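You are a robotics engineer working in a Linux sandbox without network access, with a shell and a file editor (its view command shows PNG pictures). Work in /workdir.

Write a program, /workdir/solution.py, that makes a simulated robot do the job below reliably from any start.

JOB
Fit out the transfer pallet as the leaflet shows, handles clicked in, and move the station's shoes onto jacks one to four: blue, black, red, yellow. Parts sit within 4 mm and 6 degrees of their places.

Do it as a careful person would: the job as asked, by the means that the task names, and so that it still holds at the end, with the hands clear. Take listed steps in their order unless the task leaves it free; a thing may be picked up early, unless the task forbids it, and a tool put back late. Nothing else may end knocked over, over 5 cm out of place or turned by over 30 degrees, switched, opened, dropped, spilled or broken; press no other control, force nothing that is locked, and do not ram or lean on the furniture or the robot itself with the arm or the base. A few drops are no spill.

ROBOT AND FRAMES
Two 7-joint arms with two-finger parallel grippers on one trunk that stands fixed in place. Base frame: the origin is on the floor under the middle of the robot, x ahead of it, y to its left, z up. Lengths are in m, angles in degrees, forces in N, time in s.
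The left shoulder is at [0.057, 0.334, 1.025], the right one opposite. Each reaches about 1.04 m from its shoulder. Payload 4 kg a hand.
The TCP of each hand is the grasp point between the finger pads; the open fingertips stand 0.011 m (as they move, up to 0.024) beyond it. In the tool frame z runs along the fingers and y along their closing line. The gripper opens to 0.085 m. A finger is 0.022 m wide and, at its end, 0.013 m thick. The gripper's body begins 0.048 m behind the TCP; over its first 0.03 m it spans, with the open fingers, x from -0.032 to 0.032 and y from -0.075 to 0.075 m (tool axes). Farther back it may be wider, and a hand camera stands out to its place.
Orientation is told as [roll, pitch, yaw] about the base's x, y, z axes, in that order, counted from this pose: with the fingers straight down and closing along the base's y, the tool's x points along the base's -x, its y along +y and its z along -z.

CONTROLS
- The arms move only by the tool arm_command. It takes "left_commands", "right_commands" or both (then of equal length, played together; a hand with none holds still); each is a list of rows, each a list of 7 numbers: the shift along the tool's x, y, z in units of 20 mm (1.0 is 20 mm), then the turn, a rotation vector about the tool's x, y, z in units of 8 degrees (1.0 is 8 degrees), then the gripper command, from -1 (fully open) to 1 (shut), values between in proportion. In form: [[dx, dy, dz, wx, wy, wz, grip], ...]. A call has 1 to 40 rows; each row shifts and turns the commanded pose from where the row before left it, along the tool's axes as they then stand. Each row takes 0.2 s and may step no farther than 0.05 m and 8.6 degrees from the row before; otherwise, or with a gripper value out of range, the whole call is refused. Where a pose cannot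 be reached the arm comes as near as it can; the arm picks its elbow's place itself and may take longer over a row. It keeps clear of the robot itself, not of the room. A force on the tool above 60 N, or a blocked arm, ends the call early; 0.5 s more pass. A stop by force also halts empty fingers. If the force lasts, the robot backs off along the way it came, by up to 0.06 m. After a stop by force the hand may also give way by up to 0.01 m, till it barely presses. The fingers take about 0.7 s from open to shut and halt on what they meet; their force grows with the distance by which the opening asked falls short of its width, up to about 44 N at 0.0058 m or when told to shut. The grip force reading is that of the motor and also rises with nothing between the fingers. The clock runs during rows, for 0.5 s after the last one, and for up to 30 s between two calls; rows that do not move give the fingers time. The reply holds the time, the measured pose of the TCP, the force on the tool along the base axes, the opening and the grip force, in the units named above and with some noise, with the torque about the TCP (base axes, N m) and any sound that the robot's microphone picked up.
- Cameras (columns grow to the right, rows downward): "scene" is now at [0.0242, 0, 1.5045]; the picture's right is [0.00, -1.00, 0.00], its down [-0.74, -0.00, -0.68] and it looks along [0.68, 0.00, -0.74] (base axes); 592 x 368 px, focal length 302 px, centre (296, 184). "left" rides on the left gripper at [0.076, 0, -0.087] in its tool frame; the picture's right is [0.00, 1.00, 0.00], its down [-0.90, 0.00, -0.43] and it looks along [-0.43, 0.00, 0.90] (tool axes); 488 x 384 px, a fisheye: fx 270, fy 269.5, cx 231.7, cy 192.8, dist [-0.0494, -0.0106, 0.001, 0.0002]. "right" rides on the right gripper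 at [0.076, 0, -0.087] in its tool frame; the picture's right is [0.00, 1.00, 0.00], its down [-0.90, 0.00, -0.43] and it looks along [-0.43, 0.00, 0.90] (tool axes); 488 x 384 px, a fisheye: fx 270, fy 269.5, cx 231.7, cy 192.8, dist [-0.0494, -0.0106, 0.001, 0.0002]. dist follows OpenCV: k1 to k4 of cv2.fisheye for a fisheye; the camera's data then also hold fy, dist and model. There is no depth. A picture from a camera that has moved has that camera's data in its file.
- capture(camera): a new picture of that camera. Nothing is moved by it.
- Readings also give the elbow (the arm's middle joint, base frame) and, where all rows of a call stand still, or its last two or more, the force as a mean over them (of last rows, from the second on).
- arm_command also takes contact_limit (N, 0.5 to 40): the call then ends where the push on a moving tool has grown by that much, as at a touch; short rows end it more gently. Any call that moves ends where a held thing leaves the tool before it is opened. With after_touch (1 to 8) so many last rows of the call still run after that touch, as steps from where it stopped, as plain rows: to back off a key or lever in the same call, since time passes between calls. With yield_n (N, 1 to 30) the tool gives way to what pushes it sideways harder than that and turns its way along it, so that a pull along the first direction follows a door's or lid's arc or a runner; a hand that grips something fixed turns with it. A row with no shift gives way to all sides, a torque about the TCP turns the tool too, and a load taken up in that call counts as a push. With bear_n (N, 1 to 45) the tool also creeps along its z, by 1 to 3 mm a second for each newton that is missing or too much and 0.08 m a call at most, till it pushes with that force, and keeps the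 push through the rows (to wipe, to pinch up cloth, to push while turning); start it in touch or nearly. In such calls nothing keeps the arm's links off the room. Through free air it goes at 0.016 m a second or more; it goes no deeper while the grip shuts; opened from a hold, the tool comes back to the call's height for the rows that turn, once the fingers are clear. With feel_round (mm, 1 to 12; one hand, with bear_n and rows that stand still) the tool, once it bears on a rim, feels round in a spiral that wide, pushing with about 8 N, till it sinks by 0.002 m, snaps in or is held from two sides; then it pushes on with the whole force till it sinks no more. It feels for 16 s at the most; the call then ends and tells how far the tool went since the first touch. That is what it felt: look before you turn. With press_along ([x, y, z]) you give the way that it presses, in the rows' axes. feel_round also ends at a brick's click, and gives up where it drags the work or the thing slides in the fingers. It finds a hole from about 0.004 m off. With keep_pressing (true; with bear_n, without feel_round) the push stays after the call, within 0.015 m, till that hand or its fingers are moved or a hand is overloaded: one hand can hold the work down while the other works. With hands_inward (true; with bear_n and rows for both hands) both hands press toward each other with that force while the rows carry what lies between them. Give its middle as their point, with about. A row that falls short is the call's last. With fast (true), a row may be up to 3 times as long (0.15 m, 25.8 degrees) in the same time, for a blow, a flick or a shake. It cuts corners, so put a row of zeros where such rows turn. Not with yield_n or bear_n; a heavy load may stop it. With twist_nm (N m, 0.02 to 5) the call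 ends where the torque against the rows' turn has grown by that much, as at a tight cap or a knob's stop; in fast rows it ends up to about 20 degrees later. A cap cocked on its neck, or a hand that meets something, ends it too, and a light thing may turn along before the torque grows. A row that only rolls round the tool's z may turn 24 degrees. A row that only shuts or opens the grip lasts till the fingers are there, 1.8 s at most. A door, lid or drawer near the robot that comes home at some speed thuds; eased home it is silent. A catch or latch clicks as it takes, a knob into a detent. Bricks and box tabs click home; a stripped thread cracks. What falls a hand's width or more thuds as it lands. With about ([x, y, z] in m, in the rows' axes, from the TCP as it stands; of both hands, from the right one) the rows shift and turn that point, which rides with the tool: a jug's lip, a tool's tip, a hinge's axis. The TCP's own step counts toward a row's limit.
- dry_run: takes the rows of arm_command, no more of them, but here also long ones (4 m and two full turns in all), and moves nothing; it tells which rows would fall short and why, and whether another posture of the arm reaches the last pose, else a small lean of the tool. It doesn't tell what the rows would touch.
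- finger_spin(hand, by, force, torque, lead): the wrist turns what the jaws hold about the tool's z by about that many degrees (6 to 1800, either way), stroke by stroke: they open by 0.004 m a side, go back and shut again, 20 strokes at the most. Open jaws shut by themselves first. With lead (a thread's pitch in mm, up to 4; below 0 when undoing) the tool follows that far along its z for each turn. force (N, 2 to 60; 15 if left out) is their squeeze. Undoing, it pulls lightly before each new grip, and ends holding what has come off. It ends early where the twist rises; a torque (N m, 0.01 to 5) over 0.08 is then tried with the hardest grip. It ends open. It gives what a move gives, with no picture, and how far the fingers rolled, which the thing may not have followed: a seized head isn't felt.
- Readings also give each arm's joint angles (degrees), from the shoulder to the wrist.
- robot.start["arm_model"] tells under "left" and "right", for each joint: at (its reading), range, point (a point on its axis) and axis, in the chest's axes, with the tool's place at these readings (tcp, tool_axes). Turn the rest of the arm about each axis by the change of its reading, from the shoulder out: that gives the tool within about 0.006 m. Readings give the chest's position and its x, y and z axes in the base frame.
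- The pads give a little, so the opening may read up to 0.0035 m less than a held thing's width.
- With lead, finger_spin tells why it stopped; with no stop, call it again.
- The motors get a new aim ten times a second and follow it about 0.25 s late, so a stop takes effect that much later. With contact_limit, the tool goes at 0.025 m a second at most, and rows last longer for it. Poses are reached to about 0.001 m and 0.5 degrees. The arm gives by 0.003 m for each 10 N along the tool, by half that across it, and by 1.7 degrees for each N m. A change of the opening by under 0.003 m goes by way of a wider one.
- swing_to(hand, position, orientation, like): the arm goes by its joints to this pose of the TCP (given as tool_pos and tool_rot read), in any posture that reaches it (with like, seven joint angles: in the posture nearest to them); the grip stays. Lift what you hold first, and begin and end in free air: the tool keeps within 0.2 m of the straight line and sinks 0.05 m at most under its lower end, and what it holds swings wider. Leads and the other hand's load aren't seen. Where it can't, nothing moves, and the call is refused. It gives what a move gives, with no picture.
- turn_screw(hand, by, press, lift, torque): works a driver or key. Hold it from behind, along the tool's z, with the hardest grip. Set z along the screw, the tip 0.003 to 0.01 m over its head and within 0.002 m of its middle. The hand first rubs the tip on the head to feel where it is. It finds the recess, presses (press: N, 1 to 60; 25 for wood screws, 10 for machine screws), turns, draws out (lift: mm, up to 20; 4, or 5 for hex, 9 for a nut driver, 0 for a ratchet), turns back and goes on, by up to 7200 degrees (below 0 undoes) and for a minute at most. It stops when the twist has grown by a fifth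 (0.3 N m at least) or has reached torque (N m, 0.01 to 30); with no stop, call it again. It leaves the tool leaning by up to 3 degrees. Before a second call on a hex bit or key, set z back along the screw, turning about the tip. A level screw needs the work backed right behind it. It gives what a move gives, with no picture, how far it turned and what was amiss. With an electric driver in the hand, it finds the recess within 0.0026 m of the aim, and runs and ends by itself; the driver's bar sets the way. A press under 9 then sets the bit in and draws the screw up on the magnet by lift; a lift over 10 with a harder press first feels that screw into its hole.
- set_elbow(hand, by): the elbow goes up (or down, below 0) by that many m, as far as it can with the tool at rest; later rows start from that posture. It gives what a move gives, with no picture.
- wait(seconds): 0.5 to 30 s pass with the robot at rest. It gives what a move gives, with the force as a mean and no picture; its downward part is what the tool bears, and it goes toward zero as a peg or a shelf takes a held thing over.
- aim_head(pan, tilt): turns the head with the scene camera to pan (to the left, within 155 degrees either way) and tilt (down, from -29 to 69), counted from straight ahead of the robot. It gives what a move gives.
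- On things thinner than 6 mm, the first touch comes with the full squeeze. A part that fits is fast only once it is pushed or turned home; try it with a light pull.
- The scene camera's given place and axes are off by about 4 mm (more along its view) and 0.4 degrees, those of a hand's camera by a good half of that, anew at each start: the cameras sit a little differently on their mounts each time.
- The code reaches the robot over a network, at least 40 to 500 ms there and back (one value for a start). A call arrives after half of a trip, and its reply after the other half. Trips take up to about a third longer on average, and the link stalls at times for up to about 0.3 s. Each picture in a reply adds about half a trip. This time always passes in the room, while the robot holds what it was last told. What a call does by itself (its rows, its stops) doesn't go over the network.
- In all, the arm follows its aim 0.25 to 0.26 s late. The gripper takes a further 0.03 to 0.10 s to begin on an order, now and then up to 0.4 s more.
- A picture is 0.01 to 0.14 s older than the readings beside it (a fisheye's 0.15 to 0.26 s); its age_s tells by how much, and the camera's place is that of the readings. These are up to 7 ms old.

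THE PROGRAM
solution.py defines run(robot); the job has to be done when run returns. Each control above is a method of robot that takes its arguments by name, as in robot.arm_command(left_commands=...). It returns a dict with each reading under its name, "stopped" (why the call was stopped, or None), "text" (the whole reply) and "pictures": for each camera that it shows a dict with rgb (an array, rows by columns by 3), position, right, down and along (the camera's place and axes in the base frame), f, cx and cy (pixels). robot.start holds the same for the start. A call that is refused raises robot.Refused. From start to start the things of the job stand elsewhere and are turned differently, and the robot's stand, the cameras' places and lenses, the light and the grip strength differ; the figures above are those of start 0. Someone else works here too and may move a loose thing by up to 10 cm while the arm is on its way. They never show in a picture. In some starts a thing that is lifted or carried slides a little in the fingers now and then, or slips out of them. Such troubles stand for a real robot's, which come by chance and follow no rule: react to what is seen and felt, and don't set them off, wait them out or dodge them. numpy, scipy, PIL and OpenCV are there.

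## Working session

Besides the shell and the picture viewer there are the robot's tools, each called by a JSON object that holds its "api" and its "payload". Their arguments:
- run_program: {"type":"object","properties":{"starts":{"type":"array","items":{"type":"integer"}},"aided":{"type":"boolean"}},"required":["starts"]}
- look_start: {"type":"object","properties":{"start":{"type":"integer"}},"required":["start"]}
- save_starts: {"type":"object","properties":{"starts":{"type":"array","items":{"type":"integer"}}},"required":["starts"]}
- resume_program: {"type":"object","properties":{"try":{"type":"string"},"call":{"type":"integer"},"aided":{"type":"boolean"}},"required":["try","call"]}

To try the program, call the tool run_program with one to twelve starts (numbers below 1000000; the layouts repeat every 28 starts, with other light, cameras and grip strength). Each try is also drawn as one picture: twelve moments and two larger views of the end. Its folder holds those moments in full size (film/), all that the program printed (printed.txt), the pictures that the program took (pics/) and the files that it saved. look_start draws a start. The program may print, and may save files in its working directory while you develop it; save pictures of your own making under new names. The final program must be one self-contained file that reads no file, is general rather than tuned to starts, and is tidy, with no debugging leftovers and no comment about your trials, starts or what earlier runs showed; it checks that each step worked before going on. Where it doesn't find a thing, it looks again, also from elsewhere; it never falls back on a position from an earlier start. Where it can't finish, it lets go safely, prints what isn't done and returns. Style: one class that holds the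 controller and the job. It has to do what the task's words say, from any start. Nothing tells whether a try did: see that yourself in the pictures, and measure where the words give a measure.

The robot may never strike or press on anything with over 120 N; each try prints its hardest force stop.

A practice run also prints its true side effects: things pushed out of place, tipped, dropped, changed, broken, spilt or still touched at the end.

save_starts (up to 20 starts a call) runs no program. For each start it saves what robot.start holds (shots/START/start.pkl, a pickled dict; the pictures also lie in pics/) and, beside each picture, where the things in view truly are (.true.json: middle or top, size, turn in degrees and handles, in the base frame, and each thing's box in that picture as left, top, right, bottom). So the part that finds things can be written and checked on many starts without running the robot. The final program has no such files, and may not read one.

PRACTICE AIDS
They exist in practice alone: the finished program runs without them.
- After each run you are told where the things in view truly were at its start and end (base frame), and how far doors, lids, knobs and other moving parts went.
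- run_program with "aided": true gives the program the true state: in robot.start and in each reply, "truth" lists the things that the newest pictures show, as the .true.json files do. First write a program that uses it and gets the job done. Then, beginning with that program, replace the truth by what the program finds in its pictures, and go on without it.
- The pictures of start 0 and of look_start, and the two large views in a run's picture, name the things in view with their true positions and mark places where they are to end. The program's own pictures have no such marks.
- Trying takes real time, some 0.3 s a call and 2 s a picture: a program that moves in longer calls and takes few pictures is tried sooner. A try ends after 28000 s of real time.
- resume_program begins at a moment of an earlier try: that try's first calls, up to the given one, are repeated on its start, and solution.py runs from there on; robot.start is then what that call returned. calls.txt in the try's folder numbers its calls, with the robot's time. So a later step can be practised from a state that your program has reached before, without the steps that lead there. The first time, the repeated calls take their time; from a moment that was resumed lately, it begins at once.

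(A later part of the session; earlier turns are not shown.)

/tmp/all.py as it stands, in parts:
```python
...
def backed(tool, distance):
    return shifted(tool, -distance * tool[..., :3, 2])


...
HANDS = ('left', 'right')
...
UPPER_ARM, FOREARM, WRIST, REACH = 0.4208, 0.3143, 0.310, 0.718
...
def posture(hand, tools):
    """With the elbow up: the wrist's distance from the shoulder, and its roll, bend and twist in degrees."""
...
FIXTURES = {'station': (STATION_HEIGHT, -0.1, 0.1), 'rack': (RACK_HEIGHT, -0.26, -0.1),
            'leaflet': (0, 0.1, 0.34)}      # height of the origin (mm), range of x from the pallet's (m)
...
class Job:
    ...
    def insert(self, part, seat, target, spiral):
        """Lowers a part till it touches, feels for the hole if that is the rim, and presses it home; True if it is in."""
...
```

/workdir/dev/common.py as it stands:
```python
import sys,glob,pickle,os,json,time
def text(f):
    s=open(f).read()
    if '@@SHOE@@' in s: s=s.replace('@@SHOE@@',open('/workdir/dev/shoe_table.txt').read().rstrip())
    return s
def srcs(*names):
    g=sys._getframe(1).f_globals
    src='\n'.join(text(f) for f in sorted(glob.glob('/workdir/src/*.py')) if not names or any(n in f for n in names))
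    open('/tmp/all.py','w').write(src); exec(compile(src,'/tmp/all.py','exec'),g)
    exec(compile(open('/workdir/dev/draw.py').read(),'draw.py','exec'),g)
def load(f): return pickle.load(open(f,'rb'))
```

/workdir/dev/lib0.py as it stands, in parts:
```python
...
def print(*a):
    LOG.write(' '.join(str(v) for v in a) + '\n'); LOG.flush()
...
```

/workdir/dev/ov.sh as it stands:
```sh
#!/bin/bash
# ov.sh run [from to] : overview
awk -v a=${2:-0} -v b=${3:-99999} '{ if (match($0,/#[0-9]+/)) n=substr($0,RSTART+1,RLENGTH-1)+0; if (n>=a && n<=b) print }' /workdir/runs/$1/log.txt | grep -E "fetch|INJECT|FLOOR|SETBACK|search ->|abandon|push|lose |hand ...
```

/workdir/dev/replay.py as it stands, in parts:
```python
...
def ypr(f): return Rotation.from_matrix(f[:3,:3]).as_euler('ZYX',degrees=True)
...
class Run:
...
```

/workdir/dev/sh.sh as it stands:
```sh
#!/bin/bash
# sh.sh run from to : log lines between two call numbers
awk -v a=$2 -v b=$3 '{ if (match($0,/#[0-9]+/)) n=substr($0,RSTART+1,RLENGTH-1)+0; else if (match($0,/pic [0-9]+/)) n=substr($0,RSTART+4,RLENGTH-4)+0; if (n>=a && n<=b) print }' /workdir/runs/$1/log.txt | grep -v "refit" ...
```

View /workdir/view/a.png

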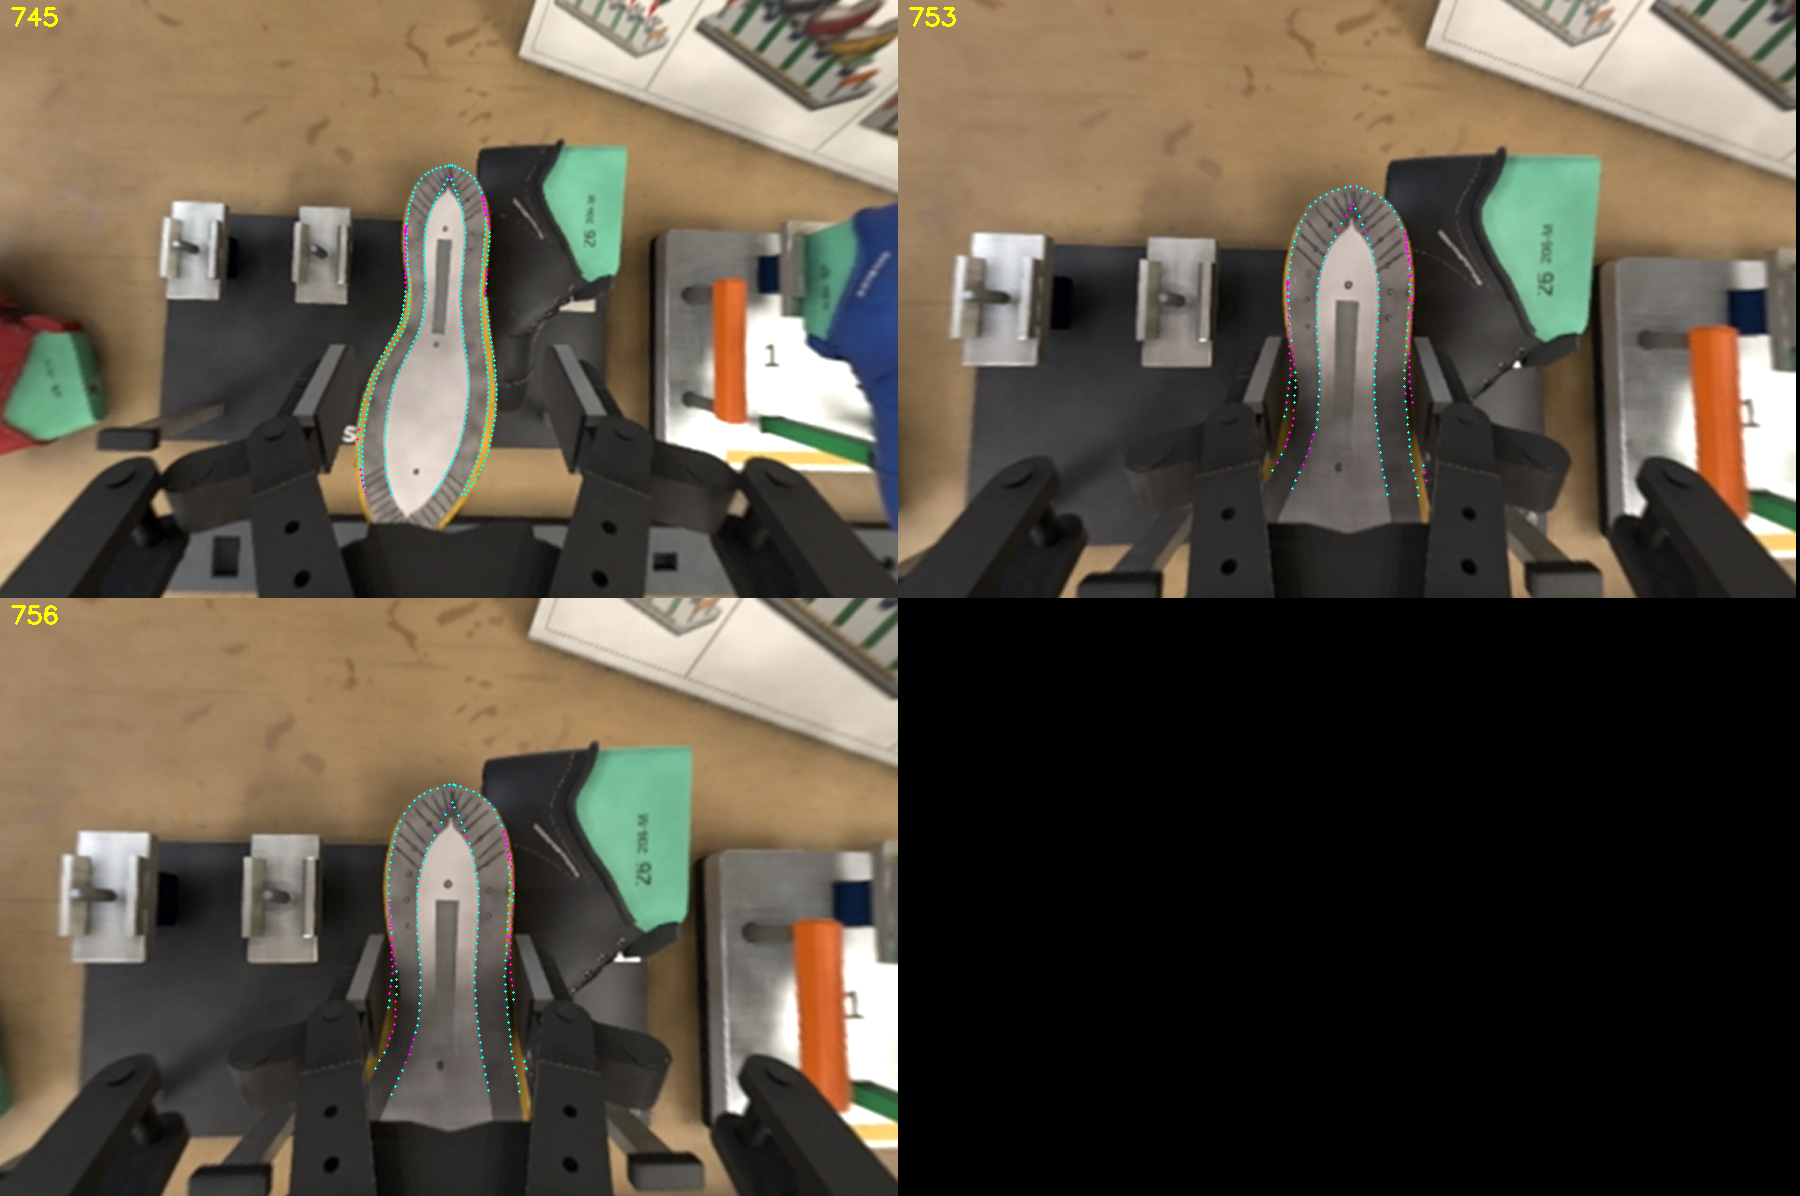

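```bash
cd /workdir; python3 - <<'E'
import sys; sys.path.insert(0,'dev')
from replay import *
r=Run('025_start218')
for n in (745,749,753,756):
    l=r.looks[n]
    print(n,np.round(l[5]['left'][:3,3]*1000,1),ypr(l[5]['left']).round(1),l[6], np.array(l[1]['position'])*1000, l[7]['left'])
E
grep -n "#75[3-9]" runs/025_start218/log.txt | cut -c1-250; sed -n 750,764p runs/025_start218/calls.txt; cat src/40_arm.py
```

```text
745 [748.7  42.9 924.3] [  2.7 -28.8 178. ] {'left': 0.0675, 'right': 0.0848} [ 772.8   47.4 1037.8] [0.3548, 0.2125, 1.3029]
749 [781.   44.1 864.8] [  2.3 -28.7 177. ] {'left': 0.0675, 'right': 0.0848} [806.1  49.8 977.5] [0.389, 0.2118, 1.2557]
753 [781.7  43.6 864. ] [  2.6 -29.9 176.1] {'left': 0.0442, 'right': 0.0848} [804.2  50.7 977.4] [0.389, 0.2132, 1.2596]
756 [781.9  45.4 864.5] [  1.9 -28.7 176.7] {'left': 0.0435, 'right': 0.0848} [805.6  51.6 978. ] [0.3886, 0.2152, 1.2621]
304:    #753 attach -> grip force 37.0 width 44.2 bar 0.50 
306:    #756 sight_load -> hold vs grip [-0.4 0.9 0.9][-0.4 1.3 -1.4] T[0.2 -0.1 2.8] y178 t4 
307:#756 t2022 deliver yellow
308:  #756 t2022 set_down cost 3.4 station [817 129 784][0 0 0] tilt 29 az 4 str 0.0
309:      #757 arm_command ! stopped in row 7 (left hand): the arm was blocked; the commanded pose is now the measured one
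310:      #757 left n11 STOP [778.5 46.6 871.5] F[3.3 -2.6 -1.7] w42.6 
311:    #757 t2026 unwind left [19.8, 58.6, -14.2, 49.8, 26.5, 52.3, -37.4]
312:      #758 arm_command ! stopped in row 8 (left hand): the arm was blocked; the commanded pose is now the measured one
313:      #758 left n8 STOP [777.7 45.3 874.2] F[4.7 -2.8 -3.8] w42.3 
314:    #759 unwind -> [30.7, 63.0, 21.9, 37.2, -13.4, 64.9, -18.9] (4s)
750 2015.0 s arm_command
751 2016.5 s arm_command
752 2017.8 s wait
753 2018.0 s capture
754 2020.7 s arm_command
755 2021.9 s wait
756 2022.2 s capture
757 2025.5 s arm_command
758 2028.0 s arm_command
759 2030.9 s swing_to
760 2033.8 s arm_command
761 2036.0 s arm_command
762 2037.0 s swing_to
763 2040.1 s arm_command
764 2042.8 s arm_command

# ---------------------------------------------------------------- the arms

HANDS = ('left', 'right')
OTHER = {'left': 'right', 'right': 'left'}
SIDE = {'left': 1, 'right': -1}
FINGERS_DOWN = np.diag([-1.0, 1.0, -1.0])       # the tool's axes when its orientation reads zero
UPPER_ARM, FOREARM, WRIST, REACH = 0.4208, 0.3143, 0.310, 0.718


def shoulder(hand):
    return np.array([0.059, 0.334 * SIDE[hand], 1.025])


def angle_about(axis, a, b):
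    return np.degrees(np.arctan2((np.cross(a, b) * axis).sum(axis=-1), (a * b).sum(axis=-1)))


def posture(hand, tools):
    """With the elbow up: the wrist's distance from the shoulder, and its roll, bend and twist in degrees."""
    pointer = tools[..., :3, 2]
    out = tools[..., :3, 3] - WRIST * pointer - shoulder(hand)
    distance = np.linalg.norm(out, axis=-1, keepdims=True)
    side = unit(np.cross(UP, out))
    along = (distance ** 2 + UPPER_ARM ** 2 - FOREARM ** 2) / (2 * distance)
    elbow = along * unit(out) + np.sqrt(np.maximum(UPPER_ARM ** 2 - along ** 2, 0)) * np.cross(unit(out), side)
    forearm = unit(out - elbow)
    hinge = unit(np.cross(forearm, pointer))
    return (distance[..., 0], angle_about(forearm, side, hinge), angle_about(hinge, forearm, pointer),
            angle_about(pointer, hinge, -tools[..., :3, 1]))


def strain(hand, tools):
    """How awkward tool poses are for an arm; infinite where it cannot take them."""
    distance, roll, bend, twist = posture(hand, tools)
    cost = (ramp(distance, 0.66, REACH) ** 2 + ramp(distance, 0.45, 0.3) + ramp(bend, 90, 110) + ramp(bend, 30, 10)
            + ramp(np.abs(roll), 60, 120) + (twist / 160) ** 2)
    able = (distance < REACH) & (distance > 0.3) & (bend < 110) & (bend > 10) & (np.abs(roll) < 120) & (np.abs(twist) < 160)
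    return np.where(able, cost, np.inf)


def within_reach(hand, tool):
    """The pose, drawn level toward the shoulder if it lies too far out."""
    out = tool[:3, 3] - WRIST * tool[:3, 2] - shoulder(hand)
    excess = np.linalg.norm(out[:2]) - np.sqrt(max((REACH + 0.004) ** 2 - out[2] ** 2, 0))
    return shifted(tool, -max(excess, 0) * unit(out * (1, 1, 0)))


def sweep(start, goal, extra=0.0, stride=0.035):
    """Poses a row apart along a straight line; the tool's z takes its shortest arc, extra adds whole turns about it."""
    axis = unit(np.cross(start[:3, 2], goal[:3, 2]))
    swing = axis * np.arccos(np.clip(start[:3, 2] @ goal[:3, 2], -1, 1))
    twist = angle_about(goal[:3, 2], spin(swing) @ start[:3, 0], goal[:3, 0]) + extra
    count = 1 + int(max(apart(start, goal)[0] / stride, np.hypot(np.degrees(np.linalg.norm(swing)), twist) / min(7.5, 800 * stride)))
    shares = np.arange(1, count + 1) / count
    return pose(start[:3, 3] + shares[:, None] * (goal - start)[:3, 3],
                spin(shares[:, None] * swing) @ start[:3, :3] @ turn('z', shares * twist))


def through(*stops, stride=0.035):
    """Poses a row apart from the first stop, which is left out, through all others."""
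    return np.concatenate([sweep(start, goal, stride=stride) for start, goal in zip(stops, stops[1:])])


def course(hand, start, goal, twist, stride):
    """The way between two tool poses that suits the arm best, given the wrist's twist now: straight, or by an easy pose."""
    def trouble(path):
        distance, roll, bend, twists = posture(hand, path[1:])
        twists = np.abs(np.unwrap(np.r_[twist, twists], period=360)[1:])
        return len(path) + 1e5 * (twists[-1] > 180) + 10 * (ramp(distance, 0.34, 0.28) + ramp(bend, 105, 120) + ramp(bend, 15, 0)
                                                            + ramp(np.abs(roll), 115, 150) + 10 * ramp(twists, 163, 200)).sum()

    def onward(path, stop):
        return min((np.r_[path, sweep(path[-1], stop, extra, stride)] for extra in (0, -360, 360)), key=trouble)

    middle = (start[:3, 3] + goal[:3, 3]) / 2
    easy = [pose(middle, pointing(tilt, bearing(hand, middle), share * twist + (1 - share) * posture(hand, goal)[3]))
            for tilt, share in product((15, 40), (0.2, 0.5, 0.8))]
    return min((onward(path, goal) for path in (start[None], *(onward(start[None], stop) for stop in easy))), key=trouble)


def bearing(hand, point):
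    return np.degrees(np.arctan2(point[1] - shoulder(hand)[1], point[0] - shoulder(hand)[0]))


def home(hand):
    """Out to the side, clear of the other arm and of the head's view."""
    return pose((0.5, 0.62 * SIDE[hand], 1.02), pointing(20, 30 * SIDE[hand]))


def looking_at(point, rotation, distance):
    """The tool pose that has the point a little above the middle of its camera's picture, clear of the fingers."""
    return pose(point, rotation) @ inverse(pose(carry(CAMERA, (0, -0.08 * distance, distance))))


def vantages(hand, point, distance, floor, seed):
    """Tool poses above a floor that look at a point from all sorts of sides, the easiest first."""
    chance = np.random.default_rng(seed)
    rotations = pointing(chance.uniform(5, 70, 600), bearing(hand, point) + chance.uniform(-80, 80, 600), chance.uniform(-100, 100, 600))
    tools = looking_at(point, rotations, distance)
    lowest = carry(tools, hand_shape(85).skin)[..., 2].min(axis=1)
    tools = shifted(tools, (tools @ CAMERA)[:, :3, 2] * (np.maximum(floor - lowest, 0) / (tools @ CAMERA)[:, 2, 2])[:, None])
    effort = strain(hand, tools) + 8 * np.linalg.norm(tools[:, :3, 3] - point, axis=1)
    return tools[np.argsort(effort)[:np.isfinite(effort).sum()]]


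def unlike(hand, tools, count):
    """So many tool poses that differ as much as may be, in the order of the wrist's twist."""
    chosen = tools[thinned(np.c_[2 * (tools @ CAMERA)[:, :3, 2], tools[:, :3, 1]], count)] if len(tools) else tools
    return chosen[np.argsort(posture(hand, chosen)[3])]
```

```bash
cd /workdir; grep -rh "as much as was asked" runs/*/log.txt runs/*/printed.txt 2>/dev/null | cut -c1-400 | head -5; grep -rn "as much as was asked" --include=*.txt --include=*.py . | head -5 | cut -c1-300; cat dev/build.py; ls dev | tr '\n' ' '; df -h /workdir | tail -1
```

```text
      #74 arm_command ! stopped in row 7 (right hand): the force on the tool changed by as much as was asked; the commanded pose now lies on the row's line, as far along as the tool got
      #80 arm_command ! stopped in row 7 (right hand): the force on the tool changed by as much as was asked; the commanded pose now lies on the row's line, as far along as the tool got
      #82 arm_command ! stopped in row 6 (right hand): the force on the tool changed by as much as was asked; the commanded pose now lies on the row's line, as far along as the tool got
      #84 arm_command ! stopped in row 6 (right hand): the force on the tool changed by as much as was asked; the commanded pose now lies on the row's line, as far along as the tool got
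      #86 arm_command ! stopped in row 7 (right hand): the force on the tool changed by as much as was asked; the commanded pose now lies on the row's line, as far along as the tool got
./solution.py:2172:            extra = [l for l in extra if 'as much as was asked' not in l]
./dev/trace.py:49:            extra = [l for l in extra if 'as much as was asked' not in l]
./runs/018_start118/solution.py:1959:            extra = [l for l in extra if 'as much as was asked' not in l]
./runs/016_start8/solution.py:1818:            extra = [l for l in extra if 'as much as was asked' not in l]
./runs/018_start112/solution.py:1959:            extra = [l for l in extra if 'as much as was asked' not in l]
"""build.py            final file
build.py trace [resume=runs/X/stateNNNN.z] [stop=N]"""
import sys,glob,base64; sys.path.insert(0,'/workdir/dev')
from common import text
src='\n'.join(text(f) for f in sorted(glob.glob('/workdir/src/*.py')))
for a in sys.argv[1:]:
    if a.startswith('resume='): src=src.replace('RESUME = None','RESUME = %r'%base64.b64encode(open(a[7:],'rb').read()).decode())
    elif a.startswith('states='):
        import cv2,os
        S=[(cv2.resize(cv2.imread(os.path.dirname(f)+'/pics/000_scene.png')[...,::-1],(12,8),interpolation=cv2.INTER_AREA).tolist(),int(os.path.dirname(f).split('start')[1]),base64.b64encode(open(f,'rb').read()).decode())
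           for k in a[7:].split(',') for f in [sorted(glob.glob('/workdir/runs/%s/state*.z'%k))[0]]]
        src=src.replace('STATES = None','STATES = %r'%S)
    elif a.startswith('drop='): src=src.replace('DROP = 0','DROP = '+a[5:])
    elif a.startswith('stop='): src=src.replace('STOP_AFTER = None','STOP_AFTER = '+a[5:])
    else: src+='\n'+text('/workdir/dev/%s.py'%a)
compile(src,'solution.py','exec')
open('/workdir/solution.py','w').write(src)
build.py common.py draw.py e1.py e2.py e3.py e4.py ed.py fitshoe.py fitshoe2.py fitshoe3.py g0.py g1.py geo.py hull.py hullviews.pkl lib0.py mount0_left.pkl mount0_right.pkl ov.sh regr.py replay.py s1.py sh.sh shoe0.py shoe_table.txt shoe_table0.txt show.py src_016 src_018 src_020 src_022 src_023 t1.py t10.py t11.py t12.py t13.py t14.py t15.py t16.py t17.py t18.py t19.py t2.py t20.py t21.py t22.py t23.py t24.py t25.py t26.py t27.py t28.py t29.py t3.py t30.py t31.py t32.py t33.py t34.py t35.py t36.py t37.py t38.py t39.py t4.py t40.py t41.py t42.py t43.py t44.py t45.py t46.py t47.py t5.py t50.py t51.py t52.py t53.py t54.py t55.py t56.py t57.py t58.py t59.py t6.py t60.py t61.py t62.py t63.py t64.py t65.py t7.py t8.py t9.py tr.py trace.py world1.pkl world11.pkl world14.pkl world2.pkl world3.pkl world8.pkl worlds.py x1.py x2.py x3.py x4.py x5.py /dev/vda        252G  3.4G   78G   5% /
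```

```bash
cd /workdir; cat runs/02[2345]*/log.txt | grep -E "#[0-9]+ (arm_command|swing_to|wait|set_elbow) !" | sed 's/.*! //; s/[0-9.]\+/N/g' | cut -c1-200 | sort | uniq -c | sort -rn | head -40
```

```text
    120 hardest press of base, trunk or arm so far: N N
     59 left hand out of reach, approached as far as the arm can: row N (row N: joint N at its end (N is at the shoulder); short by N m and N degrees)
     59 heard: snap
     47 the right tool went since the first touch: [N, -N, -N] / stopped in row N (right hand): it sank and bears again, or is held from two sides; the commanded pose is now the measured one
     40 the right tool went since the first touch: [N, N, -N] / stopped in row N (right hand): it sank and bears again, or is held from two sides; the commanded pose is now the measured one
     37 left hand out of reach, approached as far as the arm can: row N
     30 the right tool went since the first touch: [-N, N, -N] / stopped in row N (right hand): it sank and bears again, or is held from two sides; the commanded pose is now the measured one
     27 the right tool went since the first touch: [-N, -N, -N] / stopped in row N (right hand): it sank and bears again, or is held from two sides; the commanded pose is now the measured one
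     19 the left tool went since the first touch: [N, N, -N] / stopped in row N (left hand): it sank and bears again, or is held from two sides; the commanded pose is now the measured one
     17 stopped in row N (left hand): the held thing left the tool; the commanded pose is now the measured one
     15 stopped in row N (right hand): the held thing left the tool; the commanded pose is now the measured one
     12 heard: pop
     10 the left tool went since the first touch: [-N, -N, -N] / stopped in row N (left hand): it sank and bears again, or is held from two sides; the commanded pose is now the measured one
      9 the left tool went since the first touch: [N, -N, -N] / stopped in row N (left hand): it sank and bears again, or is held from two sides; the commanded pose is now the measured one
      9 the left tool went since the first touch: [-N, N, -N] / stopped in row N (left hand): it sank and bears again, or is held from two sides; the commanded pose is now the measured one
      7 the right tool went since the first touch: [N, -N, -N]
      7 the right tool went since the first touch: [-N, -N, N]
      6 the right tool went since the first touch: [N, -N, N]
      5 the right tool went since the first touch: [N, N, N]
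      5 the right tool went since the first touch: [N, N, -N] / heard: snap / stopped in row N (right hand): it sank and bears again, or is held from two sides; the commanded pose is now the measured one
      5 the right tool went since the first touch: [-N, -N, -N]
      5 the left tool went since the first touch: [N, -N, -N]
      5 heard: thud
      4 the right tool went since the first touch: [-N, N, -N]
      4 stopped in row N (left hand): the arm was blocked; the commanded pose is now the measured one
      3 the right tool went since the first touch: [-N, N, N]
      3 the left forearm leant on something, up to N N / stopped in row N (left hand): the arm was blocked (forearm on something outside); the commanded pose is now the measured one
      3 the left forearm leant on something, up to N N / hardest press of base, trunk or arm so far: N N
      3 the left forearm leant on something, up to N N
      3 right hand out of reach, approached as far as the arm can: row N (row N: joint N at its end (N is at the shoulder); short by N m and N degrees)
      2 the right tool went since the first touch: [N, N, -N]
      2 the left tool went since the first touch: [-N, N, -N]
      2 the left tool went since the first touch: [-N, -N, -N]
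      2 the left forearm leant on something, up to N N / hardest press of base, trunk or arm so far: N N / stopped in row N (left hand): the arm was blocked (forearm on something outside); the commanded pose 
      2 stopped in row N (left hand): the force on the tool passed its limit at N N (the readings are from after the stop); the commanded pose is now the measured one
      2 heard: thud, thud, thud
      1 the left tool went since the first touch: [N, N, N]
      1 the left tool went since the first touch: [N, N, -N] / hardest press of base, trunk or arm so far: N N / stopped in row N (left hand): it sank and bears again, or is held from two sides; the commanded
      1 the left tool went since the first touch: [N, N, -N]
      1 the left tool went since the first touch: [-N, N, N]
```

```bash
cd /workdir; grep -c "leant on" runs/02[2345]*/log.txt | grep -v ":0"; grep -B3 "heard: pop" runs/02[35]*/log.txt | cut -c1-200 | head -60; grep -n "blocked\|passed its limit" runs/02[2345]*/log.txt | cut -c1-200
```

```text
runs/025_start220/log.txt:11
runs/023_start201/log.txt-      #535 right n9 STOP [753.9 -99.8 836.4] F[-0.9 0.6 2.6] w0.1 20
runs/023_start201/log.txt-#537 press -> False (17s)
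runs/023_start201/log.txt-#537 t1082 press handle
runs/023_start201/log.txt:      #540 arm_command ! heard: pop
--
runs/023_start210/log.txt-    #759 sight_load -> hold vs grip [-0.4 0.6 -1.8][-0.7 0.3 0.2] T[-3 6.6 25.2] y178 t66 UNSURE 
runs/023_start210/log.txt-#759 t1690 deliver blue
runs/023_start210/log.txt-  #759 t1690 inspect blue
runs/023_start210/log.txt:      #760 arm_command ! heard: pop, thud / stopped in row 39 (right hand): the held thing left the tool; the commanded pose is now the measured one
--
runs/025_start212/log.txt-      #104 arm_command ! heard: snap
runs/025_start212/log.txt-      #104 left n8 STOP [732.8 -47.9 807.9] F[0.1 0 0.1] w14.3 6
runs/025_start212/log.txt-    #104 insert -> True [1.1 0.6 0.5][0.1 -0.3 0.4] (6s)
runs/025_start212/log.txt:      #105 arm_command ! heard: pop
--
runs/025_start217/log.txt-    follow handle pic 855 m0.76 l0.93 c0.6 base [-0.1 -1.6 0.5][-1.4 0.2 0.2] T[-2 -25.9 27.7] y-90 t0
runs/025_start217/log.txt-    follow handle pic 859 m0.68 l0.83 c0.6 base [0.4 -0.3 0.2][0.7 0.4 0] T[-1.5 -26.2 27.9] y-90 t0
runs/025_start217/log.txt-    #859 attach -> grip force 42.8 width 18.5 bar 0.54 
runs/025_start217/log.txt:      #860 arm_command ! heard: pop
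--
runs/025_start217/log.txt-      #1129 arm_command ! heard: snap
runs/025_start217/log.txt-      #1129 right n8 STOP [738 -440.5 818] F[1.1 -1.3 1.5] w13.8 6
runs/025_start217/log.txt-    #1129 insert -> True [1.8 0.7 -0.1][-0.2 -0.3 0] (10s)
runs/025_start217/log.txt:      #1130 arm_command ! heard: pop
runs/022_start155/log.txt:441:      #1071 arm_command ! stopped in row 7 (left hand): the arm was blocked; the commanded pose is now the measured one
runs/022_start155/log.txt:505:      #1194 arm_command ! stopped in row 6 (left hand): the force on the tool passed its limit at 60 N (the readings are from after the stop); the commanded pose is now t
runs/025_start218/log.txt:309:      #757 arm_command ! stopped in row 7 (left hand): the arm was blocked; the commanded pose is now the measured one
runs/025_start218/log.txt:312:      #758 arm_command ! stopped in row 8 (left hand): the arm was blocked; the commanded pose is now the measured one
runs/025_start218/log.txt:315:      #760 arm_command ! stopped in row 9 (left hand): the force on the tool passed its limit at 65 N (the readings are from after the stop); the commanded pose is now th
runs/025_start218/log.txt:318:      #761 arm_command ! stopped in row 7 (left hand): the arm was blocked; the commanded pose is now the measured one
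runs/025_start220/log.txt:232:      #428 arm_command ! the left forearm leant on something, up to 26 N / stopped in row 20 (left hand): the arm was blocked (forearm on something outside); the commande
runs/025_start220/log.txt:237:      #431 arm_command ! the left forearm leant on something, up to 32 N / stopped in row 13 (left hand): the arm was blocked (forearm on something outside); the commande
runs/025_start220/log.txt:242:      #434 arm_command ! the left forearm leant on something, up to 34 N / stopped in row 13 (left hand): the arm was blocked (forearm on something outside); the commande
runs/025_start220/log.txt:251:      #446 arm_command ! the left forearm leant on something, up to 55 N / hardest press of base, trunk or arm so far: 51 N / stopped in row 4 (left hand): the arm was bl
runs/025_start220/log.txt:256:      #450 arm_command ! the left forearm leant on something, up to 58 N / hardest press of base, trunk or arm so far: 55 N / stopped in row 2 (left hand): the arm was bl
```

```bash
cd /workdir; for r in runs/025*; do echo $r $(grep -h "VERDICT" $r/log.txt); tail -1 $r/log.txt; grep -h Setback $r/printed.txt | sed 's/Setback: the //' | tr '\n' ';'; echo; done
```

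```text
runs/025_start211 VERDICT han 1/0/0 han 1/0/0 pos 0/0/0 pos 88/0/0! pos 0/0/0 pos 0/1/0 res 1/0/0 res 0/0/0 res 1/0/0 res 0/1/0 blu 1/1/0 bla 1/0/0 red 1/0/0 yel 1/1/0
END calls 563 t 1016 real 1237 cpu 168
black has left the right hand;
runs/025_start212 VERDICT han 1/0/0 han 1/0/0 pos 0/0/0 pos 1/0/0 pos 0/2/0 pos 1/1/0 res 1/0/0 res 1/0/0 res 1/0/1 res 1/0/0 blu 1/1/0 bla 1/0/0 red 4/5/0! yel 2/2/0
END calls 552 t 1068 real 1309 cpu 181

runs/025_start214 VERDICT han 1/0/0 han 1/0/0 pos 0/0/0 pos 0/1/0 pos 1/0/0 pos 0/0/0 res 0/0/0 res 0/0/1 res 1/0/0 res 1/0/0 blu 2/1/0 bla 3/3/0 red 2/1/0 yel 1/1/0
END calls 536 t 1192 real 1299 cpu 172
post is not where it was;blue has slid in the fingers;
runs/025_start215 VERDICT han 1/0/0 han 1/0/0 pos 0/1/0 pos 0/0/0 pos 0/0/0 pos 0/0/0 res 0/0/0 res 0/0/1 res 0/0/0 res 0/0/1 blu 3/2/0 bla 1/1/0 red 1/1/0 yel 1/1/0
END calls 610 t 1422 real 1496 cpu 182
rest has left the right hand;left hand met something on its way to the red;yellow has slid in the fingers;
runs/025_start216 VERDICT han 1/0/0 han 1/0/0 pos 0/1/0 pos 88/0/0! pos 0/0/0 pos 0/0/0 res 1/0/0 res 2/0/3 res 0/1/0 res 0/1/0 blu 1/0/0 bla 1/1/0 red 1/1/0 yel 2/2/0
END calls 610 t 1306 real 1427 cpu 185
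post has left the right hand;post does not go into its place;
runs/025_start217 VERDICT han 1/0/0 han 1/0/0 pos 0/0/0 pos 88/1/0! pos 0/1/0 pos 0/1/0 res 0/0/0 res 1/0/0 res 1/1/1 res 0/0/0 blu 2/1/0 bla 1/1/0 red 2/2/0 yel 1/0/0
END calls 1493 t 3743 real 3346 cpu 819
post has left the right hand;left hand met something on its way to the post;black has left the left hand;black has left the left hand;right hand did not shut on the handle;handle does not go into its place;right hand did not shut on the handle;right hand did not shut on the handle;Setback: something near the red has moved;Setback: something near the post has moved;
runs/025_start218 VERDICT han 1/0/0 han 1/0/0 pos 0/0/0 pos 1/1/0 pos 0/1/0 pos 88/1/0! res 0/1/0 res 0/0/0 res 0/0/1 res 88/0/1! blu 1/1/0 bla 1/0/0 red 1/2/0 yel 89/2/0!
END calls 937 t 2476 real 3418 cpu 1615
post has left the right hand;rest has shifted;post has shifted;post has shifted;right hand did not shut on the post;post is not where it was;black has left the right hand;yellow has left the left hand;
runs/025_start219 VERDICT han 1/0/0 han 1/0/0 pos 0/1/0 pos 0/0/0 pos 0/0/0 pos 88/0/0! res 1/0/0 res 0/0/0 res 1/0/0 res 1/0/0 blu 1/0/0 bla 1/1/0 red 1/0/0 yel 1/1/0
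END calls 531 t 1008 real 1250 cpu 169

runs/025_start220 VERDICT han 1/0/0 han 1/0/0 pos 0/1/0 pos 0/0/0 pos 1/1/0 pos 1/0/0 res 0/1/0 res 0/1/1 res 1/0/0 res 1/0/0 blu 2/0/0 bla 1/0/0 red 2/1/0 yel 3/1/0
END calls 611 t 1116 real 1432 cpu 224
left hand did not get where it was sent;
runs/025_start221 VERDICT han 1/0/0 han 1/0/0 pos 1/0/0 pos 0/0/0 pos 0/0/0 pos 1/0/0 res 0/1/1 res 1/0/1 res 0/1/0 res 1/1/1 blu 1/1/0 bla 1/1/0 red 2/1/0 yel 1/1/0
END calls 463 t 883 real 1080 cpu 140
```

```bash
cd /workdir; dev/sh.sh 025_start220 405 470 260
```

```text
#407 measure_load -> True [-26.8 3.1 2.8][-3.6 -35.4 -9.2] T[-0.9 0.5 0.8] y-85 t41 bar 0.55 (20s)
#407 t718 hand_over cost 14.9 at [-32 0 11] z [-1 0 -0.2] y [0 -1 0] w 27 o 53
track red pic 412+415+417 m0.74 l0.86 c2.1 pads [-5.6 0.2 1.6][-0.7 -8.1 -0.7] 
#417 measure_load -> True [-32.2 3.3 0.6][-3.4 -43.5 -10.4] T[0.2 1.1 2] y-81 t41 bar 0.55 (11s)
#417 t744 deliver red
#417 t744 hand_over cost 14.8 at [-32 0 11] z [-1 0 -0.2] y [0 -1 0] w 27 o 53
track red pic 422+425+427 m0.81 l0.90 c2.3 pads [-2.8 0.3 0.1][-0.3 -2.3 -0.5] 
#427 measure_load -> True [-34.2 3.7 -1.3][-3.3 -45.7 -11.2] T[0.2 0.1 2.1] y-80 t35 bar 0.55 (11s)
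#428 the left forearm leant on something, up to 26 N / stopped in row 20 (left hand): the arm was blocked (forearm on something outside); the commanded pose is now the measured one
#428 left n20 STOP [593.1 125.6 901.2] F[0.5 0 0.2] w85.3 
#428 t775 unwind left [-33.7, 89.5, -38.6, 88.6, -70.2, 75.0, 2.4]
#429 the left forearm leant on something, up to 7 N
#430 unwind -> [-21.6, 55.0, -18.9, 101.0, -94.9, 93.7, -7.8] 
#431 the left forearm leant on something, up to 32 N / stopped in row 13 (left hand): the arm was blocked (forearm on something outside); the commanded pose is now the measured one
#431 left n13 STOP [595.7 127.9 902.8] F[0.5 -0.5 0.4] w85.3 
#431 t783 unwind left [-18.5, 81.2, -13.7, 88.6, -88.5, 97.8, 6.0]
#432 the left forearm leant on something, up to 9 N
#433 unwind -> [-21.4, 55.1, -18.3, 100.3, -94.8, 94.2, -8.0] 
#434 the left forearm leant on something, up to 34 N / stopped in row 13 (left hand): the arm was blocked (forearm on something outside); the commanded pose is now the measured one
#434 left n13 STOP [593.6 126.6 902.4] F[0 0.2 0.2] w85.3 
SETBACK the left hand did not get where it was sent
#434 t790 deliver red
#434 t790 hand_over cost 14.4 at [-32 0 11] z [-1 0 -0.2] y [0 1 0] w 27 o 53
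#435 the left forearm leant on something, up to 13 N
track red pic 439+442+444 m0.71 l0.84 c2.3 pads [-0.1 -1.2 2.1][0 -2 -0.3] 
track red pic 439+442+444 m0.71 l0.84 c2.3 pads [-0.1 -1.1 2.1][0 -2 -0.3] 
#444 measure_load -> True [-35.8 2.5 0.1][-3 -47.7 -11.5] T[-0.8 0.4 0.3] y-95 t35 bar 0.55 (14s)
#446 the left forearm leant on something, up to 55 N / hardest press of base, trunk or arm so far: 51 N / stopped in row 4 (left hand): the arm was blocked (forearm on something outside); the commanded pose is now the measured one
#446 left n4 STOP [704.6 128.8 981.1] F[-0.2 -0.6 -0.3] w85.3 8
#447 the left forearm leant on something, up to 9 N / hardest press of base, trunk or arm so far: 51 N
#448 wait ! the left forearm leant on something, up to 6 N / hardest press of base, trunk or arm so far: 51 N
follow red pic 449 m0.68 l0.80 c0.5 base [0.4 1.6 -0.4][-0.8 0.2 0.1] T[-0.4 2 -0.1] y-95 t35
#450 the left forearm leant on something, up to 58 N / hardest press of base, trunk or arm so far: 55 N / stopped in row 2 (left hand): the arm was blocked (forearm on something outside); the commanded pose is now the measured one
#450 left n2 STOP [709 128.4 983.8] F[0.3 -0.4 1.1] w53.1 
#451 the left forearm leant on something, up to 29 N / hardest press of base, trunk or arm so far: 55 N
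#452 wait ! hardest press of base, trunk or arm so far: 55 N
follow red pic 453 m0.63 l0.77 c0.7 base [0.6 0.6 -1][0.3 -0.8 0.6] T[0.1 3.6 -1.2] y-95 t35
#454 hardest press of base, trunk or arm so far: 55 N
#455 hardest press of base, trunk or arm so far: 55 N
#456 wait ! hardest press of base, trunk or arm so far: 55 N
follow red pic 457 m0.61 l0.75 c0.7 base [0 -0.5 -0.3][-0.2 -0.1 0.2] T[0.2 3.1 -1.4] y-95 t36
#457 attach -> grip force 20.1 width 27.6 bar 0.51 
#458 hardest press of base, trunk or arm so far: 55 N
#459 hardest press of base, trunk or arm so far: 55 N
#459 t846 unwind right [-28.7, 47.4, -76.1, 53.0, 9.1, 74.7, 64.4]
#460 hardest press of base, trunk or arm so far: 55 N
#461 swing_to ! hardest press of base, trunk or arm so far: 55 N
#461 unwind -> [-4.3, 32.2, -3.0, 54.2, -46.7, 84.8, 91.8] 
#462 hardest press of base, trunk or arm so far: 55 N
#463 wait ! hardest press of base, trunk or arm so far: 55 N
follow red pic 464 m0.62 l0.77 c0.7 pads [2.4 0.4 2.7][0.1 -4.1 0.2] 
#464 sight_load -> [-3.5 -0.1 0.3][0 -4.1 0.7] T[1 3.8 -1.3] y-93 t32 
#464 t857 deliver red
#464 t857 hand_over cost 4.7 at [-26 -1 56] z [0.3 0 -0.9] y [0.1 -1 0] w 43 o 69
#465 hardest press of base, trunk or arm so far: 55 N
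#466 hardest press of base, trunk or arm so far: 55 N
#467 wait ! hardest press of base, trunk or arm so far: 55 N
#469 hardest press of base, trunk or arm so far: 55 N
#470 wait ! hardest press of base, trunk or arm so far: 55 N
track red pic 468+471+473 m0.75 l0.88 c2.5 pads [4.2 0 2.7][-1.4 0.1 -0.2] 
```

```bash
cd /workdir; dev/sh.sh 025_start220 365 407 220; dev/ov.sh 025_start220 464 611 200; ls runs/025_start220/film; python3 - <<'E'
import sys; sys.path.insert(0,'dev')
from replay import *
r=Run('025_start220')
for n in (427,444,449,453):
    l=r.looks[n]
    print(n)
    for h in HANDS:
        f=l[5][h]
        print('  ',h,np.round(f[:3,3]*1000),'z',f[:3,2].round(2),'wrist',np.round(backed(f,WRIST)[:3,3]*1000),'elbow',np.round(np.array(l[7][h])*1000), [np.round(x,1) for x in posture(h,f)])
for a,f in r.looks[449][8]: 
    if a in FIXTURES: print(a,np.round(f[:3,3]*1000),ypr(f).round())
E
```

```text
follow red pic 367 m0.72 l0.77 c0.7 pads [0 0 0][-0.1 0 0] 
#367 sight_load -> [0.8 0.8 0.2][-0.7 0.2 -0.1] T[2 -0.3 4.8] y173 t31 
#367 t649 deliver red
#367 t649 hand_over cost 11.6 at [-87 2 64] z [0.5 0 -0.9] y [0 -1 0] w 66 o 85
track red pic 372+375+377 m0.78 l0.88 c2.0 pads [-3.5 -0.1 0.7][0 -0.1 0.1] 
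#377 measure_load -> True [-1.7 0.7 2.7][-0.7 0 0] T[-0.9 0.7 0.9] y-110 t25 bar 0.55 (14s)
follow red pic 381 m0.80 l0.84 c0.7 base [-1.8 -0.8 1.8][-1 1 -0.4] T[-2.7 0 2.7] y-110 t25
follow red pic 385 m0.84 l0.90 c0.7 base [0.5 -0.9 -1][-0.4 -0.5 0.1] T[-2.1 -0.9 1.7] y-110 t25
follow red pic 389 m0.80 l0.85 c0.7 base [1.9 -0.6 0.1][0.1 -0.2 0.7] T[-0.2 -1.5 2.8] y-109 t25
#389 attach -> grip force 20.3 width 63.4 bar 0.55 
follow red pic 394 m0.49 l0.70 c0.7 pads [-8.1 -0.1 4.4][-1.7 -8.1 -0.4] 
#394 sight_load -> [0.7 0.3 0.8][-0.2 0.5 -0.4] T[-0.4 24.1 9.5] y-122 t54 UNSURE (3s)
#394 t699 deliver red
#394 t699 inspect red
track red pic 399+402+405+407 m0.78 l0.86 c3.1 pads [-22.7 2.9 15.5][-7.5 -35.9 -5.7] 
#407 measure_load -> True [-26.8 3.1 2.8][-3.6 -35.4 -9.2] T[-0.9 0.5 0.8] y-85 t41 bar 0.55 (20s)
#407 t718 hand_over cost 14.9 at [-32 0 11] z [-1 0 -0.2] y [0 -1 0] w 27 o 53
#464 hand_over c4.7 at [-26 -1 56] w 43 o 69
#465 arm_command ! hardest press of base, trunk or arm so far: 55 N
#466 arm_command ! hardest press of base, trunk or arm so far: 55 N
#467 wait ! hardest press of base, trunk or arm so far: 55 N
#469 arm_command ! hardest press of base, trunk or arm so far: 55 N
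#470 wait ! hardest press of base, trunk or arm so far: 55 N
#472 wait ! hardest press of base, trunk or arm so far: 55 N
#474 arm_command ! hardest press of base, trunk or arm so far: 55 N
#475 arm_command ! hardest press of base, trunk or arm so far: 55 N
#476 arm_command ! hardest press of base, trunk or arm so far: 55 N
#477 wait ! hardest press of base, trunk or arm so far: 55 N
#479 arm_command ! hardest press of base, trunk or arm so far: 55 N
#480 arm_command ! hardest press of base, trunk or arm so far: 55 N
#481 wait ! hardest press of base, trunk or arm so far: 55 N
#483 arm_command ! hardest press of base, trunk or arm so far: 55 N
#484 arm_command ! hardest press of base, trunk or arm so far: 55 N
#485 wait ! hardest press of base, trunk or arm so far: 55 N
#487 arm_command ! hardest press of base, trunk or arm so far: 55 N
#488 arm_command ! hardest press of base, trunk or arm so far: 55 N
#489 arm_command ! hardest press of base, trunk or arm so far: 55 N
#490 wait ! hardest press of base, trunk or arm so far: 55 N
#491 set_down c0.1 pallet [817 -240 799] tilt 19 az 1 s0.0
#492 arm_command ! hardest press of base, trunk or arm so far: 55 N
#493 wait ! hardest press of base, trunk or arm so far: 55 N
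#495 arm_command ! hardest press of base, trunk or arm so far: 55 N
#496 wait ! hardest press of base, trunk or arm so far: 55 N
#497 arm_command ! hardest press of base, trunk or arm so far: 55 N
#498 wait ! hardest press of base, trunk or arm so far: 55 N
#499 arm_command ! hardest press of base, trunk or arm so far: 55 N
#500 wait ! hardest press of base, trunk or arm so far: 55 N
#501 arm_command ! hardest press of base, trunk or arm so far: 55 N
#502 arm_command ! hardest press of base, trunk or arm so far: 55 N
#503 arm_command ! hardest press of base, trunk or arm so far: 55 N
#504 wait ! hardest press of base, trunk or arm so far: 55 N
#505 fetch yellow [818 191 784] c4.9 left at [-25 -1 56] w 43 o 68 tilt 30 az 4 s0.0
#506 arm_command ! hardest press of base, trunk or arm so far: 55 N
#507 arm_command ! hardest press of base, trunk or arm so far: 55 N
#508 arm_command ! hardest press of base, trunk or arm so far: 55 N
#509 wait ! hardest press of base, trunk or arm so far: 55 N
#511 arm_command ! hardest press of base, trunk or arm so far: 55 N
#512 arm_command ! hardest press of base, trunk or arm so far: 55 N
#513 wait ! hardest press of base, trunk or arm so far: 55 N
#515 arm_command ! hardest press of base, trunk or arm so far: 55 N
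#516 arm_command ! hardest press of base, trunk or arm so far: 55 N
#517 wait ! hardest press of base, trunk or arm so far: 55 N
#519 arm_command ! hardest press of base, trunk or arm so far: 55 N
#520 wait ! hardest press of base, trunk or arm so far: 55 N
#521 set_down c4.7 station [816 103 785] tilt 30 az 3 s0.1
#522 arm_command ! hardest press of base, trunk or arm so far: 55 N
#523 wait ! hardest press of base, trunk or arm so far: 55 N
#525 arm_command ! hardest press of base, trunk or arm so far: 55 N
#526 arm_command ! the left tool went since the first touch: [0.0034, 0.0012, -0.004] / hardest press of base, trunk or arm so far: 55 N / stopped in row 1 (left hand): it sank and bears again, or is 
#527 wait ! hardest press of base, trunk or arm so far: 55 N
#528 arm_command ! hardest press of base, trunk or arm so far: 55 N
#529 arm_command ! hardest press of base, trunk or arm so far: 55 N
#530 arm_command ! hardest press of base, trunk or arm so far: 55 N
#531 wait ! hardest press of base, trunk or arm so far: 55 N
#532 fetch yellow [817 104 786] c1.5 right at [-25 0 56] w 44 o 68 tilt 31 az 15 s0.5
#533 arm_command ! hardest press of base, trunk or arm so far: 55 N
#534 arm_command ! hardest press of base, trunk or arm so far: 55 N
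#535 arm_command ! hardest press of base, trunk or arm so far: 55 N
#536 wait ! hardest press of base, trunk or arm so far: 55 N
#538 arm_command ! hardest press of base, trunk or arm so far: 55 N
#539 arm_command ! hardest press of base, trunk or arm so far: 55 N
#540 wait ! hardest press of base, trunk or arm so far: 55 N
#542 arm_command ! hardest press of base, trunk or arm so far: 55 N
#543 arm_command ! hardest press of base, trunk or arm so far: 55 N
#544 wait ! hardest press of base, trunk or arm so far: 55 N
#546 arm_command ! hardest press of base, trunk or arm so far: 55 N
#547 wait ! hardest press of base, trunk or arm so far: 55 N
#548 set_down c0.2 pallet [817 -326 799] tilt 31 az 14 s0.1
#549 arm_command ! hardest press of base, trunk or arm so far: 55 N
#550 wait ! hardest press of base, trunk or arm so far: 55 N
#552 arm_command ! hardest press of base, trunk or arm so far: 55 N
#553 wait ! hardest press of base, trunk or arm so far: 55 N
#554 arm_command ! hardest press of base, trunk or arm so far: 55 N
#555 arm_command ! hardest press of base, trunk or arm so far: 55 N
#556 arm_command ! hardest press of base, trunk or arm so far: 55 N
#557 wait ! hardest press of base, trunk or arm so far: 55 N
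#559 arm_command ! hardest press of base, trunk or arm so far: 55 N
#560 arm_command ! hardest press of base, trunk or arm so far: 55 N
#561 wait ! hardest press of base, trunk or arm so far: 55 N
#563 arm_command ! hardest press of base, trunk or arm so far: 55 N
#564 wait ! hardest press of base, trunk or arm so far: 55 N
#566 arm_command ! hardest press of base, trunk or arm so far: 55 N
#567 wait ! hardest press of base, trunk or arm so far: 55 N
#569 arm_command ! hardest press of base, trunk or arm so far: 55 N
#570 wait ! hardest press of base, trunk or arm so far: 55 N
#571 fetch blue [817 -64 799][4 0 0] c1.0 right at [-28 -1 62] w 43 o 68 tilt 30 az 8 s0.0
#572 arm_command ! hardest press of base, trunk or arm so far: 55 N
#573 arm_command ! hardest press of base, trunk or arm so far: 55 N
#574 wait ! hardest press of base, trunk or arm so far: 55 N
#576 arm_command ! hardest press of base, trunk or arm so far: 55 N
#577 arm_command ! hardest press of base, trunk or arm so far: 55 N
#578 wait ! hardest press of base, trunk or arm so far: 55 N
#580 arm_command ! hardest press of base, trunk or arm so far: 55 N
#581 arm_command ! hardest press of base, trunk or arm so far: 55 N
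#582 wait ! hardest press of base, trunk or arm so far: 55 N
#584 arm_command ! hardest press of base, trunk or arm so far: 55 N
#585 wait ! hardest press of base, trunk or arm so far: 55 N
#586 set_down c0.2 pallet [818 -64 799] tilt 28 az 5 s0.0
#587 arm_command ! hardest press of base, trunk or arm so far: 55 N
#588 wait ! hardest press of base, trunk or arm so far: 55 N
#590 arm_command ! hardest press of base, trunk or arm so far: 55 N
#591 wait ! hardest press of base, trunk or arm so far: 55 N
#592 arm_command ! hardest press of base, trunk or arm so far: 55 N
#593 arm_command ! hardest press of base, trunk or arm so far: 55 N
#594 arm_command ! hardest press of base, trunk or arm so far: 55 N
#595 wait ! hardest press of base, trunk or arm so far: 55 N
#597 arm_command ! hardest press of base, trunk or arm so far: 55 N
#598 arm_command ! hardest press of base, trunk or arm so far: 55 N
#599 wait ! hardest press of base, trunk or arm so far: 55 N
#601 arm_command ! hardest press of base, trunk or arm so far: 55 N
#602 wait ! hardest press of base, trunk or arm so far: 55 N
#604 arm_command ! hardest press of base, trunk or arm so far: 55 N
#605 wait ! hardest press of base, trunk or arm so far: 55 N
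#607 arm_command ! hardest press of base, trunk or arm so far: 55 N
#608 wait ! hardest press of base, trunk or arm so far: 55 N
#610 arm_command ! hardest press of base, trunk or arm so far: 55 N
VERDICT han 1/0/0 han 1/0/0 pos 0/1/0 pos 0/0/0 pos 1/1/0 pos 1/0/0 res 0/1/0 res 0/1/1 res 1/0/0 res 1/0/0 blu 2/0/0 bla 1/0/0 red 2/1/0 yel 3/1/0
END calls 611 1116 real 1432 cpu 224
00_0s.png
01_39s.png
02_82s.png
03_148s.png
04_203s.png
05_288s.png
06_364s.png
07_506s.png
08_702s.png
09_873s.png
10_1025s.png
11_1116s.png
427
   left [ 609.  135. 1075.] z [ 0.2  -0.84 -0.5 ] wrist [ 547.  395. 1231.] elbow [ 270.  462. 1366.] [np.float64(0.5), np.float64(-65.4), np.float64(70.8), np.float64(35.0)]
   right [ 612.  -55. 1023.] z [-0.03  0.73 -0.69] wrist [ 622. -280. 1236.] elbow [ 387. -488. 1239.] [np.float64(0.6), np.float64(49.1), np.float64(73.9), np.float64(-115.3)]
444
   left [ 611.  153. 1153.] z [ 0.49 -0.72 -0.49] wrist [ 460.  377. 1305.] elbow [ 173.  354. 1428.] [np.float64(0.5), np.float64(-69.4), np.float64(55.3), np.float64(8.9)]
   right [ 667.  -24. 1107.] z [ 0.16  0.74 -0.66] wrist [ 618. -253. 1311.] elbow [ 373. -443. 1284.] [np.float64(0.6), np.float64(49.3), np.float64(68.7), np.float64(-94.6)]
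449
   left [705. 129. 982.] z [ 0.01 -0.94  0.33] wrist [702. 421. 878.] elbow [ 452.  474. 1066.] [np.float64(0.7), np.float64(-100.3), np.float64(108.1), np.float64(146.6)]
   right [ 667.  -24. 1107.] z [ 0.16  0.74 -0.66] wrist [ 618. -253. 1311.] elbow [ 371. -444. 1284.] [np.float64(0.6), np.float64(49.3), np.float64(68.7), np.float64(-94.6)]
453
   left [ 691.   29. 1009.] z [-0.02 -0.93  0.36] wrist [698. 318. 897.] elbow [ 466.  429. 1077.] [np.float64(0.7), np.float64(-105.9), np.float64(104.4), np.float64(148.3)]
   right [ 667.  -24. 1107.] z [ 0.16  0.74 -0.66] wrist [ 618. -253. 1311.] elbow [ 368. -445. 1284.] [np.float64(0.6), np.float64(49.3), np.float64(68.7), np.float64(-94.6)]
station [759. 235. 746.] [-0.  0.  0.]
rack [593.   1. 757.] [-0.  0.  0.]
leaflet [ 949. -102.  743.] [14.  0.  0.]
```

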